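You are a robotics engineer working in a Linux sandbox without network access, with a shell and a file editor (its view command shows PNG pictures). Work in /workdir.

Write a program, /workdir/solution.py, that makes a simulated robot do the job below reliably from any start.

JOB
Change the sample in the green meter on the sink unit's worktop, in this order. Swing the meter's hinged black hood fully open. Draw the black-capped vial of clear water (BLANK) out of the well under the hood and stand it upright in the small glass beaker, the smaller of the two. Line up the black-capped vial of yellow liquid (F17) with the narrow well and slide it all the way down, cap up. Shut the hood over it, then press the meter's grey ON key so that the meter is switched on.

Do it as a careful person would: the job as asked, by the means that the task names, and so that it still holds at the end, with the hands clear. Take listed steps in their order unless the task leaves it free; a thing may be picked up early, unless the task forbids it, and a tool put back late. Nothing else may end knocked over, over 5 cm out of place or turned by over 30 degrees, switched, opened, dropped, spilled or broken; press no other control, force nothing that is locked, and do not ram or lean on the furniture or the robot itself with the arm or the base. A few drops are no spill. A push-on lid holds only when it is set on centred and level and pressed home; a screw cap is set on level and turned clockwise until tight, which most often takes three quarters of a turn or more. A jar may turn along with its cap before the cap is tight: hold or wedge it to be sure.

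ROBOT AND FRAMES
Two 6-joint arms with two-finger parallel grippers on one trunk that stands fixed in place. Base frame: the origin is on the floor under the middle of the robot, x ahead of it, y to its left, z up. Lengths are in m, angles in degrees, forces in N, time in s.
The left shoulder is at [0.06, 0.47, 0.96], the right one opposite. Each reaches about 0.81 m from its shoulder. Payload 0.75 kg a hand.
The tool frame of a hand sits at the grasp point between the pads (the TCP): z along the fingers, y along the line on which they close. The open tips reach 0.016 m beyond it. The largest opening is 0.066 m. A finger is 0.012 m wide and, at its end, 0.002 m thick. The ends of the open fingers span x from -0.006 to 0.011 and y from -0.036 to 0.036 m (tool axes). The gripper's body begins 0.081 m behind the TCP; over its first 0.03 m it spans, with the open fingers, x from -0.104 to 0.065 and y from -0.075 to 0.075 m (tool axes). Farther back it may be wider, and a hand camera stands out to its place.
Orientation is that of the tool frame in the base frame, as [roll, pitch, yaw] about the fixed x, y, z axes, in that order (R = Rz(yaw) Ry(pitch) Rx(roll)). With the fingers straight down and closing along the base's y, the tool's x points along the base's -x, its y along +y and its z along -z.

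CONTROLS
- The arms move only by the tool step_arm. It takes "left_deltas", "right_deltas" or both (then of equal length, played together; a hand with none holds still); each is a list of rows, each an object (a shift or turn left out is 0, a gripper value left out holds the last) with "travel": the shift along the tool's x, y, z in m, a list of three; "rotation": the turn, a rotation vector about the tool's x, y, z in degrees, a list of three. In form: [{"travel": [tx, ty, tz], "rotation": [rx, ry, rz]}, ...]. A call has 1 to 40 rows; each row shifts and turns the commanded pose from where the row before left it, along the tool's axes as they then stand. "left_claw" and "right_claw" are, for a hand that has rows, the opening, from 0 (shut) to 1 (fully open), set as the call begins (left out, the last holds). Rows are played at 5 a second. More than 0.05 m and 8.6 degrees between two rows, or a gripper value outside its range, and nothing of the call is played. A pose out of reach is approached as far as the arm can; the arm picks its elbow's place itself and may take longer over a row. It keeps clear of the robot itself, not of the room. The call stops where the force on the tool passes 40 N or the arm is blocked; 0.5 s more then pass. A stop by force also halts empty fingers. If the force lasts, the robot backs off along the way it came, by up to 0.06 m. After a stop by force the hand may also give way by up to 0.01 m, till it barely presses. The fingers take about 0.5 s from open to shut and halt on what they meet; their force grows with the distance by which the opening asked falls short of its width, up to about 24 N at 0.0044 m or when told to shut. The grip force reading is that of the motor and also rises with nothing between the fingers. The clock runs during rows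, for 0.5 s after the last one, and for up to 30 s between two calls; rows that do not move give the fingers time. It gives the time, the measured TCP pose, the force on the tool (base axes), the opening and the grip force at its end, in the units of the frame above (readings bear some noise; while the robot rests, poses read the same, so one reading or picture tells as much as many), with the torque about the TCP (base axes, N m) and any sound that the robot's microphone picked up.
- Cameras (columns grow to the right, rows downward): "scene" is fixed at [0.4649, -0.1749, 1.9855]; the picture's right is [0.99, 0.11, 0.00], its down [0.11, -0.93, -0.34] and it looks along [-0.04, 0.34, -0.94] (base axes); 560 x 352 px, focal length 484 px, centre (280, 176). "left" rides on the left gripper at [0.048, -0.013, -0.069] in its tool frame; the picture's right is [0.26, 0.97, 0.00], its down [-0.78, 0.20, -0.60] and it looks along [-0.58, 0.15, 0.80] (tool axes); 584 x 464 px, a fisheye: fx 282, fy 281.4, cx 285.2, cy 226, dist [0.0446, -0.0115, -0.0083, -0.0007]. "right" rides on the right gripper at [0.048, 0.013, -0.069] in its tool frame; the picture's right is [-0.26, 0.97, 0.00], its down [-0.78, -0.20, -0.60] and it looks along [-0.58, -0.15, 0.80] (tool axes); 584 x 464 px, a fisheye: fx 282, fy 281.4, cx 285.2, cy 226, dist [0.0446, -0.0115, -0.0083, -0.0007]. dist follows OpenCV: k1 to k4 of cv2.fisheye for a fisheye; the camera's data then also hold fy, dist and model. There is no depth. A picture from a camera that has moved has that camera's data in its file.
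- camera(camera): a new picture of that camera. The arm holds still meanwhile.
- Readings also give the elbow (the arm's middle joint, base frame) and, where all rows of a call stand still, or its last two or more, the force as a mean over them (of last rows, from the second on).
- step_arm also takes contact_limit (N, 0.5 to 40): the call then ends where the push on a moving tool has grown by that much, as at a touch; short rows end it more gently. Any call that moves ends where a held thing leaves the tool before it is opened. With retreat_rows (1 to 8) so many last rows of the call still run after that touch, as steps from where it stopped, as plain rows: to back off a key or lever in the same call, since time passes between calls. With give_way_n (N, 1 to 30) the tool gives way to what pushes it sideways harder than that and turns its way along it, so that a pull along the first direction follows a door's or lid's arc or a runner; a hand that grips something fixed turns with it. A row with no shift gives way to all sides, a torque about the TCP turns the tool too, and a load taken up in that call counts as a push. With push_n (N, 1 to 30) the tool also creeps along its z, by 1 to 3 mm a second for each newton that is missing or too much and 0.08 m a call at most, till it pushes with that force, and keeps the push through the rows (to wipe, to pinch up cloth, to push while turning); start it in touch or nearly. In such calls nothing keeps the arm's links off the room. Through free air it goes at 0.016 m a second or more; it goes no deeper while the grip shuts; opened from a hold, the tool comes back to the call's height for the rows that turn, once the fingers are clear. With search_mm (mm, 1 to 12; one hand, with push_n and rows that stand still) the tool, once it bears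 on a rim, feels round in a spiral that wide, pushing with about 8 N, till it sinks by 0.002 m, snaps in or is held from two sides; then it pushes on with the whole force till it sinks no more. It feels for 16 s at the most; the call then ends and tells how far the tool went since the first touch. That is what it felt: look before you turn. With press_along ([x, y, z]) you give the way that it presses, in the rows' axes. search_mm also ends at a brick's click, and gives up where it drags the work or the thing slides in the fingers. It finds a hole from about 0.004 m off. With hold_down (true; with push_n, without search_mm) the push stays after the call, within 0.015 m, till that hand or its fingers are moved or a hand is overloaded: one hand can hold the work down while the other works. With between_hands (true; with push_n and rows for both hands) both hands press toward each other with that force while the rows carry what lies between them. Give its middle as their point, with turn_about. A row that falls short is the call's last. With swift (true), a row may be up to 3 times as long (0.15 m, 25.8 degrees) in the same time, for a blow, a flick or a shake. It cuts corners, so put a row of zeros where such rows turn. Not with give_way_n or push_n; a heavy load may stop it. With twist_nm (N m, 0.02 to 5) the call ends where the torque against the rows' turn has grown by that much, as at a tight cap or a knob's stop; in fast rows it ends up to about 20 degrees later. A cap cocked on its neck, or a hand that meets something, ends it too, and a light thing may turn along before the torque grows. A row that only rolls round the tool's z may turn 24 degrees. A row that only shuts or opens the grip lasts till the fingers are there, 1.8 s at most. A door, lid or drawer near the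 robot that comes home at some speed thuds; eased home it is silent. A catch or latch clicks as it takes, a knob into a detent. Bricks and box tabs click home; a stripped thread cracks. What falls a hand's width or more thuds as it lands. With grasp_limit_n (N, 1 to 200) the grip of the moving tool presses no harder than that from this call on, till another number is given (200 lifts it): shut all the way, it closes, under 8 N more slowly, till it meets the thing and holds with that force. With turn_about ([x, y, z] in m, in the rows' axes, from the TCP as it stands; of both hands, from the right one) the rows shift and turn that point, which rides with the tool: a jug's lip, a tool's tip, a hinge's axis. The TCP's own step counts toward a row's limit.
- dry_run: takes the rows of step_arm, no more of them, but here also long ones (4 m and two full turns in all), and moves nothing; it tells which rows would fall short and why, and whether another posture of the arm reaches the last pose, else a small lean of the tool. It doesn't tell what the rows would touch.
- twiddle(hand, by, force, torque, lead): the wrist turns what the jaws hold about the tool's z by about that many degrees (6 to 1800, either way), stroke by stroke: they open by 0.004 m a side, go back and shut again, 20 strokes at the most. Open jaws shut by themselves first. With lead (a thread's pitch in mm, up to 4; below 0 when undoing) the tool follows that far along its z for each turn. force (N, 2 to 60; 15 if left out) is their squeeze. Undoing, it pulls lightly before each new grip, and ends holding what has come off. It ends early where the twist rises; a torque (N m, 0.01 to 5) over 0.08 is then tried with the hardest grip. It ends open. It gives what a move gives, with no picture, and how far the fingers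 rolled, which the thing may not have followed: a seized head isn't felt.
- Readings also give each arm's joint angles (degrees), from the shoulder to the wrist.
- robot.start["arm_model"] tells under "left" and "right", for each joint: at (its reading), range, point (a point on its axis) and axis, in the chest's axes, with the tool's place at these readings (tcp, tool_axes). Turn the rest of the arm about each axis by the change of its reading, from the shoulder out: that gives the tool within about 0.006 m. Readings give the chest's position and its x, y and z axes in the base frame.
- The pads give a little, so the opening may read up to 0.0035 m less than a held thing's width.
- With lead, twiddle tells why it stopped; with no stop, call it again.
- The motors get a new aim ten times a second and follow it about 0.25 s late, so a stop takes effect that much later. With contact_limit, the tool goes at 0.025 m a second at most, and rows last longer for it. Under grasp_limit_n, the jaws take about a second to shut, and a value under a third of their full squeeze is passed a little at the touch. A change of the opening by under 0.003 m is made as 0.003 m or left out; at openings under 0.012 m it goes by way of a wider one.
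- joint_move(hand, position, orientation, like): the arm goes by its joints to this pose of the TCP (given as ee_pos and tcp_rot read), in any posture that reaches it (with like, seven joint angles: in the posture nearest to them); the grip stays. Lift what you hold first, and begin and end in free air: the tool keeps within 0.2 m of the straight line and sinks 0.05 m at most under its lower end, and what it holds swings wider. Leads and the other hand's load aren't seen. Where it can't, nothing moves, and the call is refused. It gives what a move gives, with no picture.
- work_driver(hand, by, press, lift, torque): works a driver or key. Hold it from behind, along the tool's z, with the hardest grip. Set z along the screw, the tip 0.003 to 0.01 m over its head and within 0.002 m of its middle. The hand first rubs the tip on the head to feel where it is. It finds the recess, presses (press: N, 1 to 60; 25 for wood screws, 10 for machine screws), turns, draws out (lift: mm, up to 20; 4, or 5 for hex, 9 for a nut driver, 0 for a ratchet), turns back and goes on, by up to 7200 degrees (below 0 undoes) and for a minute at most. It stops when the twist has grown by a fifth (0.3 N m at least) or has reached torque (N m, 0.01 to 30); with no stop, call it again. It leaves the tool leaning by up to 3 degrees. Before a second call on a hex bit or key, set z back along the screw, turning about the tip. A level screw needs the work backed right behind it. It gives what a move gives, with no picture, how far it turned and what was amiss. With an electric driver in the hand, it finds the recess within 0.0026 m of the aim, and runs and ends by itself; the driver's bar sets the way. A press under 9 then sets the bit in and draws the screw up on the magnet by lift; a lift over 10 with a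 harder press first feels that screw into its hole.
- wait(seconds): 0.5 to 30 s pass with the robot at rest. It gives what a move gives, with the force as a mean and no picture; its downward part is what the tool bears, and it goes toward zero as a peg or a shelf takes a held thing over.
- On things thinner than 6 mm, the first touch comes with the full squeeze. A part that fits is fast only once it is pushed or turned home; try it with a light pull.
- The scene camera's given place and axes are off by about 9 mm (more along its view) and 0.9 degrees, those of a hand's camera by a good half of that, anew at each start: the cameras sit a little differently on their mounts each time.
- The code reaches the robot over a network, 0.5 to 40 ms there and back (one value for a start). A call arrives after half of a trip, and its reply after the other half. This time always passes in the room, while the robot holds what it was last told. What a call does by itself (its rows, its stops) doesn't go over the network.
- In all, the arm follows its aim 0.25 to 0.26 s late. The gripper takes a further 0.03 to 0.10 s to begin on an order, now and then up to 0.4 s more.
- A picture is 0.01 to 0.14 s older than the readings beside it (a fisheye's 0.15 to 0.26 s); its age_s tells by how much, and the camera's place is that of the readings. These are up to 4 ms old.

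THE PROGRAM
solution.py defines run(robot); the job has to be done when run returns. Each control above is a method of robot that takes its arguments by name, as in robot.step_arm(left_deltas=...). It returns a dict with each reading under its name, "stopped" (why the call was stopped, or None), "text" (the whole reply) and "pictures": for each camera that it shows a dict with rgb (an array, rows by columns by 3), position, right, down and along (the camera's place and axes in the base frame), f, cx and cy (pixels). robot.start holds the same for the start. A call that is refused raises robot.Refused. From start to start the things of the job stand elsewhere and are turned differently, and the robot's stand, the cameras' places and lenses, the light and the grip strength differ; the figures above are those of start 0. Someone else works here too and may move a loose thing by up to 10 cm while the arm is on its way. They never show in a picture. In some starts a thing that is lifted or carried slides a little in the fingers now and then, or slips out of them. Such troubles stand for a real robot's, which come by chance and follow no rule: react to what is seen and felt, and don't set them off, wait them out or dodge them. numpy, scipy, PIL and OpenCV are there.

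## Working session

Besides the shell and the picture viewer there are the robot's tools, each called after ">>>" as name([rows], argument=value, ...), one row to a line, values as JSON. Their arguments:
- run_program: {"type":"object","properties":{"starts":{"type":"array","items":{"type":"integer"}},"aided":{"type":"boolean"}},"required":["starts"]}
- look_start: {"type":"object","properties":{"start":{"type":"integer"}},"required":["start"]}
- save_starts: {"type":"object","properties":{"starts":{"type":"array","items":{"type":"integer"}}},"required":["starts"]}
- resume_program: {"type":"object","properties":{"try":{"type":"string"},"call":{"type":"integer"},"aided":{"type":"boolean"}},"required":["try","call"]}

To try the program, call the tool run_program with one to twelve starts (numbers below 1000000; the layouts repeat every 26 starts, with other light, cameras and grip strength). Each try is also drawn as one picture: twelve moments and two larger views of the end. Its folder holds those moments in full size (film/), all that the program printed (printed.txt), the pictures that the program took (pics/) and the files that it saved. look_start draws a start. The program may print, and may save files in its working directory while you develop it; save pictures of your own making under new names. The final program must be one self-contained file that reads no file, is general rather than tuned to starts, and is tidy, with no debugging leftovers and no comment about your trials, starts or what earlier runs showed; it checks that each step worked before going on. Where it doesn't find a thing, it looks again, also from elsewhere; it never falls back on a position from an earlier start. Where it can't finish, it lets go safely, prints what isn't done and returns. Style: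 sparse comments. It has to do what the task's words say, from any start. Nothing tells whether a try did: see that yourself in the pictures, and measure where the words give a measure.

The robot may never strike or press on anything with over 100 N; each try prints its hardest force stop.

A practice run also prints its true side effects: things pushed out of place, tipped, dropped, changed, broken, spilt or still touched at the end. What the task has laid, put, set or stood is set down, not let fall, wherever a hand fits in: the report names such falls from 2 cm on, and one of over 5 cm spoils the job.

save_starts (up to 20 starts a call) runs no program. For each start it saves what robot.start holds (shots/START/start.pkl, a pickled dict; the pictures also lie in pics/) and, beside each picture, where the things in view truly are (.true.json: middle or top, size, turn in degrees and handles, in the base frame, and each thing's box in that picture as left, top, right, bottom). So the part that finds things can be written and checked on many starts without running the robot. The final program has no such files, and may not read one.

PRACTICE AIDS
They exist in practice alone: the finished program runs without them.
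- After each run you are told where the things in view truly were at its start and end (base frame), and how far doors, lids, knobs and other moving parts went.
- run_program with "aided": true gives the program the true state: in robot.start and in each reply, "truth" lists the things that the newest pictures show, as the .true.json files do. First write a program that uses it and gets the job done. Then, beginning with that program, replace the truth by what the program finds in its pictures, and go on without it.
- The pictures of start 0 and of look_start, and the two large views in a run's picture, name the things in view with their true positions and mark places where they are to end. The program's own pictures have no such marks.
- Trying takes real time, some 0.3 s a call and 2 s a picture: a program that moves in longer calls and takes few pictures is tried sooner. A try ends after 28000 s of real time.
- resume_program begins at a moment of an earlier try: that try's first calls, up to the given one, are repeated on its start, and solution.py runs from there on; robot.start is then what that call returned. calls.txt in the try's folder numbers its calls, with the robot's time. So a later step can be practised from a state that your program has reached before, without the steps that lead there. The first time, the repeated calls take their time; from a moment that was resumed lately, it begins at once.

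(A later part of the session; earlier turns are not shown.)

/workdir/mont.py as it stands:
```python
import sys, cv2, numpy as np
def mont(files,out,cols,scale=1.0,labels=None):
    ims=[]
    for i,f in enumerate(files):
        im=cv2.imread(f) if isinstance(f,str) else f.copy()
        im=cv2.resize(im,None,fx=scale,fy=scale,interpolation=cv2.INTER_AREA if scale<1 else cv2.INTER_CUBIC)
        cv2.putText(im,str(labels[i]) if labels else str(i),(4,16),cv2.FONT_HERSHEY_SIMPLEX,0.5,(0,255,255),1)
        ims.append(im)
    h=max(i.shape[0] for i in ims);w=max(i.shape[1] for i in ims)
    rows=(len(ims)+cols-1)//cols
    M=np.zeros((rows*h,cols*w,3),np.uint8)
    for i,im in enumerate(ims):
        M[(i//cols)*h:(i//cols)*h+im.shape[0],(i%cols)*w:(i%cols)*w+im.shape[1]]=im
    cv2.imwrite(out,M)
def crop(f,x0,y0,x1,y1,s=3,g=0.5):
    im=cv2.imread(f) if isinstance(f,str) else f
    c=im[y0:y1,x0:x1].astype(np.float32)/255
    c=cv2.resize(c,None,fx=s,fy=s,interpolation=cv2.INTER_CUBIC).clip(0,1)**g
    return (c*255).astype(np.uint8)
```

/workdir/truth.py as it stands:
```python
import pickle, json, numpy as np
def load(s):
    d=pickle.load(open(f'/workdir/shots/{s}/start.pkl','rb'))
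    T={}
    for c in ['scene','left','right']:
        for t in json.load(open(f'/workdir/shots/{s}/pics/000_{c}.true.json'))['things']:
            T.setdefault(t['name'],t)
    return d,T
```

View /workdir/start0/pics/000_scene.png

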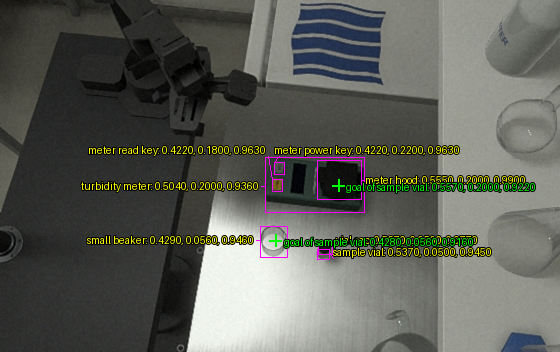

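```bash
cd /workdir && cat t6.py t7.py t8.py t9.py summ.py; ls runs; python -c "
from truth import *
d,T=load(0)
for k,v in T.items(): print(k,v)
print(d.keys())
print(d['arm_model'])
"
```

```text
from t5 import *
res=pickle.load(open('kin.pkl','rb'))
W=np.array([1/.001]*3+[1/.004]*3)
for (s,side),rows in res.items():
    if side!='left':continue
    st=pickle.load(open(f'runs/007_start{s}/start.pkl','rb'));K=Kin(st,side)
    qp=K.q0;A=[];b=[]
    for q,e,Jm,n,f in rows:
        T,_=K.fk(q);R=T[:3,:3];Bm=np.zeros((6,6));Bm[:3,:3]=R;Bm[3:,3:]=R
        sg=np.clip((q-qp)/np.radians(1.5),-1,1);qp=q
        g=Jm[2]
        A.append(np.c_[Jm,Bm,Jm*sg,Jm[:,1:5]*(g[1:5]-np.array([-.4,-.35,0,-.1]))*3]*W[:,None]);b.append(e*W)
    A=np.concatenate(A);b=np.concatenate(b)
    for name,pr in(('off',np.r_[[.05]*6,[.002]*3,[.007]*3,[1e-6]*6,[1e-6]*4]),('+lash',np.r_[[.05]*6,[.002]*3,[.007]*3,[.02]*6,[1e-6]*4]),('+sag',np.r_[[.05]*6,[.002]*3,[.007]*3,[.02]*6,[.02]*4]),('+mount',np.r_[[.05]*6,[.02]*3,[.07]*3,[.02]*6,[.02]*4])):
        x=np.linalg.solve(A.T@A+np.diag(1/pr**2),A.T@b);r=(b-A@x).reshape(-1,6)/W*U
        print(s,name,'rms',np.round(r.std(0),2),'dq',np.round(np.degrees(x[:6]),1),'m',np.round(x[6:12]*U,1),'lash',np.round(np.degrees(x[12:18]),2),'sag',np.round(np.degrees(x[18:]),2))
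from t5 import *
for s in (4,7):
    side='left'
    st=pickle.load(open(f'runs/007_start{s}/start.pkl','rb'));K=Kin(st,side);H=pickle.load(open(f'runs/007_start{s}/hist.pkl','rb'))
    def ik(T,q):
        for _ in range(10):
            Tq,Jm=K.fk(q);q=q+np.linalg.solve(Jm,diff(T,Tq))
        return q
    Q=[];C_=[];F=[]
    for i,(_,what,p1,R1,r) in enumerate(H):
        if what!='wait':continue
        q=np.radians(np.array(r[side+'_joint angles'])[J]);E=toolT(r,side);C=np.eye(4);C[:3,:3]=R1;C[:3,3]=p1
        Q.append(np.degrees(ik(E,q)));C_.append(np.degrees(ik(C,q)))
    Q=np.array(Q);C=np.array(C_);d=np.diff(Q,axis=0);e=(C-Q)[1:]
    for name,sl in(('big',slice(0,16)),('small',slice(19,None))):
        print(s,name,[ (round((np.median(e[sl,j][d[sl,j]>.25])-np.median(e[sl,j][d[sl,j]<-.25]))/2,2), round(np.std(e[sl,j][d[sl,j]>.25]),2)) for j in range(6)])
    if s==4:
        for i in list(range(34,51)): print(np.round(C[i]-C[i-1],2),np.round(d[i-1],2),np.round(e[i-1],2))
X=[]
for s in range(40):
    d,_=load(s)
    for side in('left','right'):
        p=d['pictures'][side];T=np.linalg.inv(toolT(d,side))@camT(p);S=fingers(0.066);T1=mount(p,T,0.066);r=resid(p,T1,S,fmeasure(p,T1,S,2))
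        X.append(np.r_[diff(T1,T)*U,np.mean(abs(r)<.4),len(r)])
X=np.array(X);g=(X[:,6]>.93)&(X[:,7]>105);print(g.sum(),X[g].mean(0),X[g].std(0))
from t5 import *
def mount_multi(L,side):
    T0=np.linalg.inv(toolT(L[0][2],side))@camT(L[0][1])
    xs=np.array([diff(mount(l[1],T0,l[2][side+'_opening']),T0) for l in L]);x=np.median(xs,0)
    for reach in(4,2,2):
        Ms=[fmeasure(l[1],nudge(T0,x),fingers(0.066),reach) for l in L]
        def f(x):
            rr=np.concatenate([resid(l[1],nudge(T0,x),fingers(0.066),M) for l,M in zip(L,Ms)]);c=.4
            return np.r_[np.sign(rr)*c*np.sqrt(np.log1p((rr/c)**2)),x/sig]
        x=least_squares(f,x,x_scale=0.001).x
    print(np.round((xs-x)*U,1)[:8],x*U)
    return nudge(T0,x),T0
S=solids(D);res={}
for s in(4,7):
    st=pickle.load(open(f'runs/007_start{s}/start.pkl','rb'));L=pickle.load(open(f'runs/007_start{s}/log.pkl','rb'));side='left'
    Tr={t['name']:t for t in st['truth']};O=np.r_[np.array(Tr['meter power key']['centre'][:2])+[0.0825,-0.02],0.91]
    K=Kin(st,side);Tc,T0=mount_multi(L[:16],side);rows=[]
    for i,(_,p,r,_) in enumerate(L):
        E=camT(p)@np.linalg.inv(T0);q=np.radians(np.array(r[side+'_joint angles'])[J]);Tq,Jm=K.fk(q)
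        hide=fmask(p,Tc,r[side+'_opening']);T=E@Tc;T[:3,3]-=O
        T1=shift_search(p,T,S,hide);T1,x,M=fit(p,T1,S,hide);rr=resid(p,T1,S,M);T1[:3,3]+=O;E1=T1@np.linalg.inv(Tc)
        e=diff(E1,E);rows.append((q,e,Jm,np.sum(np.abs(rr)<.5),r[side+'_contact_force']))
        if i>=16 and s==7: print(rows[-1][3],np.round(np.degrees(q),1),np.round(e*U,1))
    res[s,side]=rows[:17]
pickle.dump(res,open('kin.pkl','wb'))
from t5 import *
L=pickle.load(open(f'runs/007_start4/log.pkl','rb'));side='left'
T0=np.linalg.inv(toolT(L[0][2],side))@camT(L[0][1]);ims=[]
for l in L[:2]+L[5:7]:
    T=mount(l[1],T0,l[2]['left_opening']);S=fingers(l[2]['left_opening']);M=fmeasure(l[1],T,S,2);r=resid(l[1],T,S,M);print(len(r),np.sum(abs(r)<.4),l[2]['left_opening'])
    ims.append(draw(l[1],T,S,M,3)[400:900,300:1400])
mont(ims,'v/a.png',2,0.8)
from truth import *
np.set_printoptions(suppress=True)
for s in range(11,40):
    d,T=load(s)
    m=T.get('turbidity meter',{'centre':None,'yaw':None})
    g=lambda n:T[n]['centre'][:2] if n in T else None
    print(s,'M',m['centre'],m['yaw'],'pw',g('meter power key'),'bk',g('small beaker'),'vial',g('vial cap') or g('sample vial'),'L',np.round(d['left_ee_pos'],2),'R',np.round(d['right_ee_pos'],2),[ (k[:8],v.get('centre')[:2]) for k,v in T.items() if k not in ('meter hood','small beaker','sample vial','meter well','meter power key','meter read key','turbidity meter','vial cap')])
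002_start1
004_start0
005_start1
005_start13
005_start14
005_start4
006_start4
006_start5
006_start7
007_start4
007_start7
meter hood {'name': 'meter hood', 'centre': [0.555, 0.2, 0.99], 'handles': [[0.514, 0.2, 1.002]], 'moves': 'turns', 'axis': [0.0, 1.0, 0.0], 'pivot': [0.601, 0.2, 0.968], 'now': -0.0, 'shut_open': [0.0, 100.0], 'box': [317, 160, 361, 199]}
small beaker {'name': 'small beaker', 'centre': [0.429, 0.056, 0.946], 'size': [0.056, 0.053, 0.071], 'yaw': -159.0, 'tilt': 0, 'foot_top_z': [0.91, 0.981], 'box': [260, 226, 287, 257]}
sample vial {'name': 'sample vial', 'centre': [0.537, 0.05, 0.945], 'size': [0.025, 0.025, 0.07], 'yaw': 90.0, 'tilt': 0, 'foot_top_z': [0.91, 0.98], 'box': [317, 249, 329, 259]}
meter well {'name': 'meter well', 'top': [0.557, 0.2, 0.922], 'size': [0.029, 0.029], 'yaw': 0.0}
meter power key {'name': 'meter power key', 'centre': [0.422, 0.22, 0.963], 'handles': [[0.422, 0.22, 0.965]], 'moves': 'slides', 'axis': [0.0, 0.0, -1.0], 'now': -0.0, 'shut_open': [0.0, 0.002], 'box': [274, 162, 284, 174]}
meter read key {'name': 'meter read key', 'centre': [0.422, 0.18, 0.963], 'handles': [[0.422, 0.18, 0.965]], 'moves': 'slides', 'axis': [0.0, 0.0, -1.0], 'now': -0.0, 'shut_open': [0.0, 0.002], 'box': [272, 179, 282, 191]}
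turbidity meter {'name': 'turbidity meter', 'centre': [0.504, 0.2, 0.936], 'size': [0.215, 0.096, 0.052], 'yaw': 0.0, 'tilt': 0, 'foot_top_z': [0.91, 0.962], 'box': [265, 157, 364, 212]}
sponge {'name': 'sponge', 'centre': [0.4, -0.25, 0.926], 'corners': [[0.351, -0.272, 0.913], [0.439, -0.287, 0.913], [0.449, -0.228, 0.927], [0.361, -0.213, 0.939]], 'top_z': 0.942}
vial cap {'name': 'vial cap', 'centre': [0.537, 0.05, 0.977], 'size': [0.026, 0.026, 0.013], 'yaw': 90.0, 'tilt': 0, 'foot_top_z': [0.97, 0.983], 'box': [318, 240, 332, 254]}
dict_keys(['stopped', 'text', 't', 'left_ee_pos', 'left_tcp_rot', 'left_contact_force', 'left_ft_torque', 'left_opening', 'left_grip_force', 'left_joint angles', 'left_elbow', 'right_ee_pos', 'right_tcp_rot', 'right_contact_force', 'right_ft_torque', 'right_opening', 'right_grip_force', 'right_joint angles', 'right_elbow', 'chest position', 'chest axes', 'pictures', 'arm_model'])
{'left': {'at': [48.85, -3.43, 0.0, 72.88, 0.04, 111.11, 48.78], 'range': [[-175.0, 175.0], [-104.0, 70.0], [0.0, 0.0], [2.0, 178.0], [-175.0, 175.0], [-105.0, 126.0], [-175.0, 175.0]], 'point': [[0.06, 0.47, -0.048], [0.06, 0.47, 0.0], [0.06, 0.47, 0.0], [0.0873, 0.4388, 0.303], [0.2105, 0.2977, 0.3732], [0.2721, 0.2272, 0.4083], [0.2714, 0.2279, 0.3036]], 'axis': [[0.0, 0.0, -1.0], [0.753, 0.658, 0.0], [0.0, 0.0, 0.0], [0.753, 0.658, 0.0], [-0.6161, 0.7051, -0.3511], [0.7532, 0.6578, -0.0006], [0.0068, -0.0069, 1.0]], 'slides': [False, False, False, False, False, False, False], 'tcp': [0.2708, 0.2286, 0.2086], 'tool_axes': [[-1.0, 0.0008, 0.006], [0.0008, 1.0, 0.0069], [-0.006, 0.0069, -1.0]]}, 'right': {'at': [0.02, -19.23, 0.0, 90.8, -0.05, 108.95, -0.15], 'range': [[-175.0, 175.0], [-104.0, 70.0], [0.0, 0.0], [2.0, 178.0], [-175.0, 175.0], [-105.0, 126.0],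 [-175.0, 175.0]], 'point': [[0.06, -0.47, -0.0481], [0.06, -0.47, 0.0], [0.06, -0.47, 0.0], [0.0174, -0.47, 0.3029], [0.2071, -0.47, 0.3661], [0.302, -0.4699, 0.3977], [0.3011, -0.47, 0.293]], 'axis': [[0.0, 0.0, 1.0], [-0.0003, 1.0, 0.0], [0.0, 0.0, 0.0], [-0.0003, 1.0, 0.0], [0.9487, 0.0003, 0.3162], [-0.0001, 1.0, -0.0008], [-0.0089, -0.0008, -1.0]], 'slides': [False, False, False, False, False, False, False], 'tcp': [0.3003, -0.4701, 0.198], 'tool_axes': [[-1.0, -0.0018, 0.0082], [-0.0019, 1.0, -0.0008], [-0.0082, -0.0008, -1.0]]}}
```

```bash
cd /workdir && python -c "
from truth import *
for s in range(26):
    d,T=load(s)
    f=lambda n: np.round(T[n]['centre'][:2],3) if n in T else None
    print(s,'M',f('turbidity meter'),'V',f('sample vial'),'B',f('small beaker'),'sp',f('sponge'),'L',np.round(d['left_ee_pos'],2),'R',np.round(d['right_ee_pos'],2))
"; python -c "
import sys; sys.path.insert(0,'/workdir')
from mont import *
mont([f'/workdir/shots/{s}/pics/000_scene.png' for s in range(12)],'/workdir/v/a.png',3)"
```

```text
0 M [0.504 0.2  ] V [0.537 0.05 ] B [0.429 0.056] sp [ 0.4  -0.25] L [0.27 0.23 1.17] R [ 0.3  -0.47  1.16]
1 M [0.43 0.3 ] V [0.463 0.15 ] B [0.338 0.051] sp [ 0.4  -0.15] L [0.27 0.4  1.17] R [ 0.3  -0.47  1.16]
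2 M [0.467 0.095] V [ 0.5   -0.055] B [ 0.381 -0.056] sp [ 0.4 -0.3] L [0.31 0.18 1.17] R [ 0.3  -0.47  1.16]
3 M [0.467 0.088] V [ 0.5   -0.062] B [ 0.392 -0.089] sp [ 0.4  -0.25] L [0.26 0.13 1.17] R [ 0.3  -0.47  1.16]
4 M [0.436 0.2  ] V [0.469 0.05 ] B [ 0.352 -0.007] sp [ 0.4  -0.25] L [0.29 0.21 1.17] R [ 0.3  -0.47  1.16]
5 M [0.425 0.05 ] V [ 0.458 -0.1  ] B [ 0.384 -0.101] sp [ 0.4 -0.4] L [0.26 0.12 1.17] R [ 0.26 -0.13  1.17]
6 M [0.517 0.105] V None B [ 0.423 -0.158] sp [ 0.45 -0.25] L [0.25 0.14 1.17] R [ 0.3  -0.47  1.16]
7 M [0.467 0.057] V [ 0.5   -0.093] B [ 0.344 -0.114] sp [ 0.4 -0.3] L [0.25 0.66 1.16] R [ 0.27 -0.12  1.17]
8 M [0.467 0.186] V None B [ 0.345 -0.055] sp [ 0.4  -0.15] L [0.29 0.21 1.17] R [ 0.3  -0.47  1.16]
9 M [0.467 0.192] V [0.5   0.042] B [0.571 0.049] sp [ 0.4 -0.3] L [0.3  0.29 1.17] R [ 0.3  -0.47  1.16]
10 M [0.517 0.217] V [0.55  0.067] B [ 0.388 -0.004] sp [ 0.45 -0.15] L [0.27 0.23 1.17] R [ 0.3  -0.47  1.16]
11 M None V [ 0.5   -0.041] B [ 0.422 -0.158] sp [ 0.4 -0.3] L [0.24 0.67 1.16] R [ 0.3  -0.47  1.16]
12 M [ 0.467 -0.121] V [ 0.5   -0.271] B [ 0.413 -0.273] sp [ 0.4 -0.5] L [0.3  0.47 1.17] R [ 0.29 -0.3   1.17]
13 M [0.396 0.25 ] V [0.429 0.1  ] B [0.374 0.08 ] sp [ 0.4 -0.2] L [0.25 0.33 1.2 ] R [ 0.3  -0.47  1.16]
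14 M [0.404 0.2  ] V [0.437 0.05 ] B [ 0.355 -0.019] sp [ 0.4  -0.25] L [0.31 0.29 1.17] R [ 0.3  -0.47  1.16]
15 M [0.467 0.251] V [0.5   0.101] B [ 0.516 -0.092] sp [ 0.4 -0.1] L [0.31 0.28 1.17] R [ 0.3  -0.47  1.16]
16 M [0.467 0.158] V [0.5   0.008] B [ 0.577 -0.046] sp [ 0.4 -0.2] L [0.29 0.2  1.17] R [ 0.3  -0.47  1.16]
17 M [0.499 0.2  ] V [0.532 0.05 ] B [ 0.39  -0.019] sp [ 0.4  -0.25] L [0.29 0.21 1.17] R [ 0.3  -0.47  1.16]
18 M [0.517 0.295] V [0.55  0.145] B [0.419 0.023] sp [ 0.45 -0.2 ] L [0.31 0.33 1.17] R [ 0.3  -0.47  1.16]
19 M [0.39 0.2 ] V [0.423 0.05 ] B [ 0.352 -0.035] sp [ 0.4  -0.25] L [0.28 0.22 1.17] R [ 0.3  -0.47  1.16]
20 M [0.467 0.209] V [0.5   0.059] B [ 0.37  -0.058] sp [ 0.4  -0.15] L [0.28 0.22 1.17] R [ 0.3  -0.47  1.16]
21 M [0.467 0.095] V [ 0.5   -0.055] B [ 0.522 -0.168] sp [ 0.4 -0.3] L [0.25 0.14 1.17] R [ 0.27 -0.11  1.17]
22 M [0.467 0.159] V [0.5   0.009] B [ 0.344 -0.054] sp [ 0.4 -0.2] L [0.27 0.22 1.17] R [ 0.3  -0.47  1.16]
23 M [0.386 0.15 ] V [0.419 0.   ] B [ 0.32  -0.168] sp [ 0.4 -0.3] L [0.28 0.22 1.17] R [ 0.3  -0.47  1.16]
24 M [0.467 0.208] V [0.5   0.058] B [0.392 0.066] sp [ 0.4 -0.2] L [0.31 0.28 1.17] R [ 0.3  -0.47  1.16]
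25 M [0.432 0.3  ] V [0.465 0.15 ] B [ 0.415 -0.002] sp [ 0.4  -0.15] L [0.33 0.39 1.17] R [ 0.3  -0.47  1.16]
```

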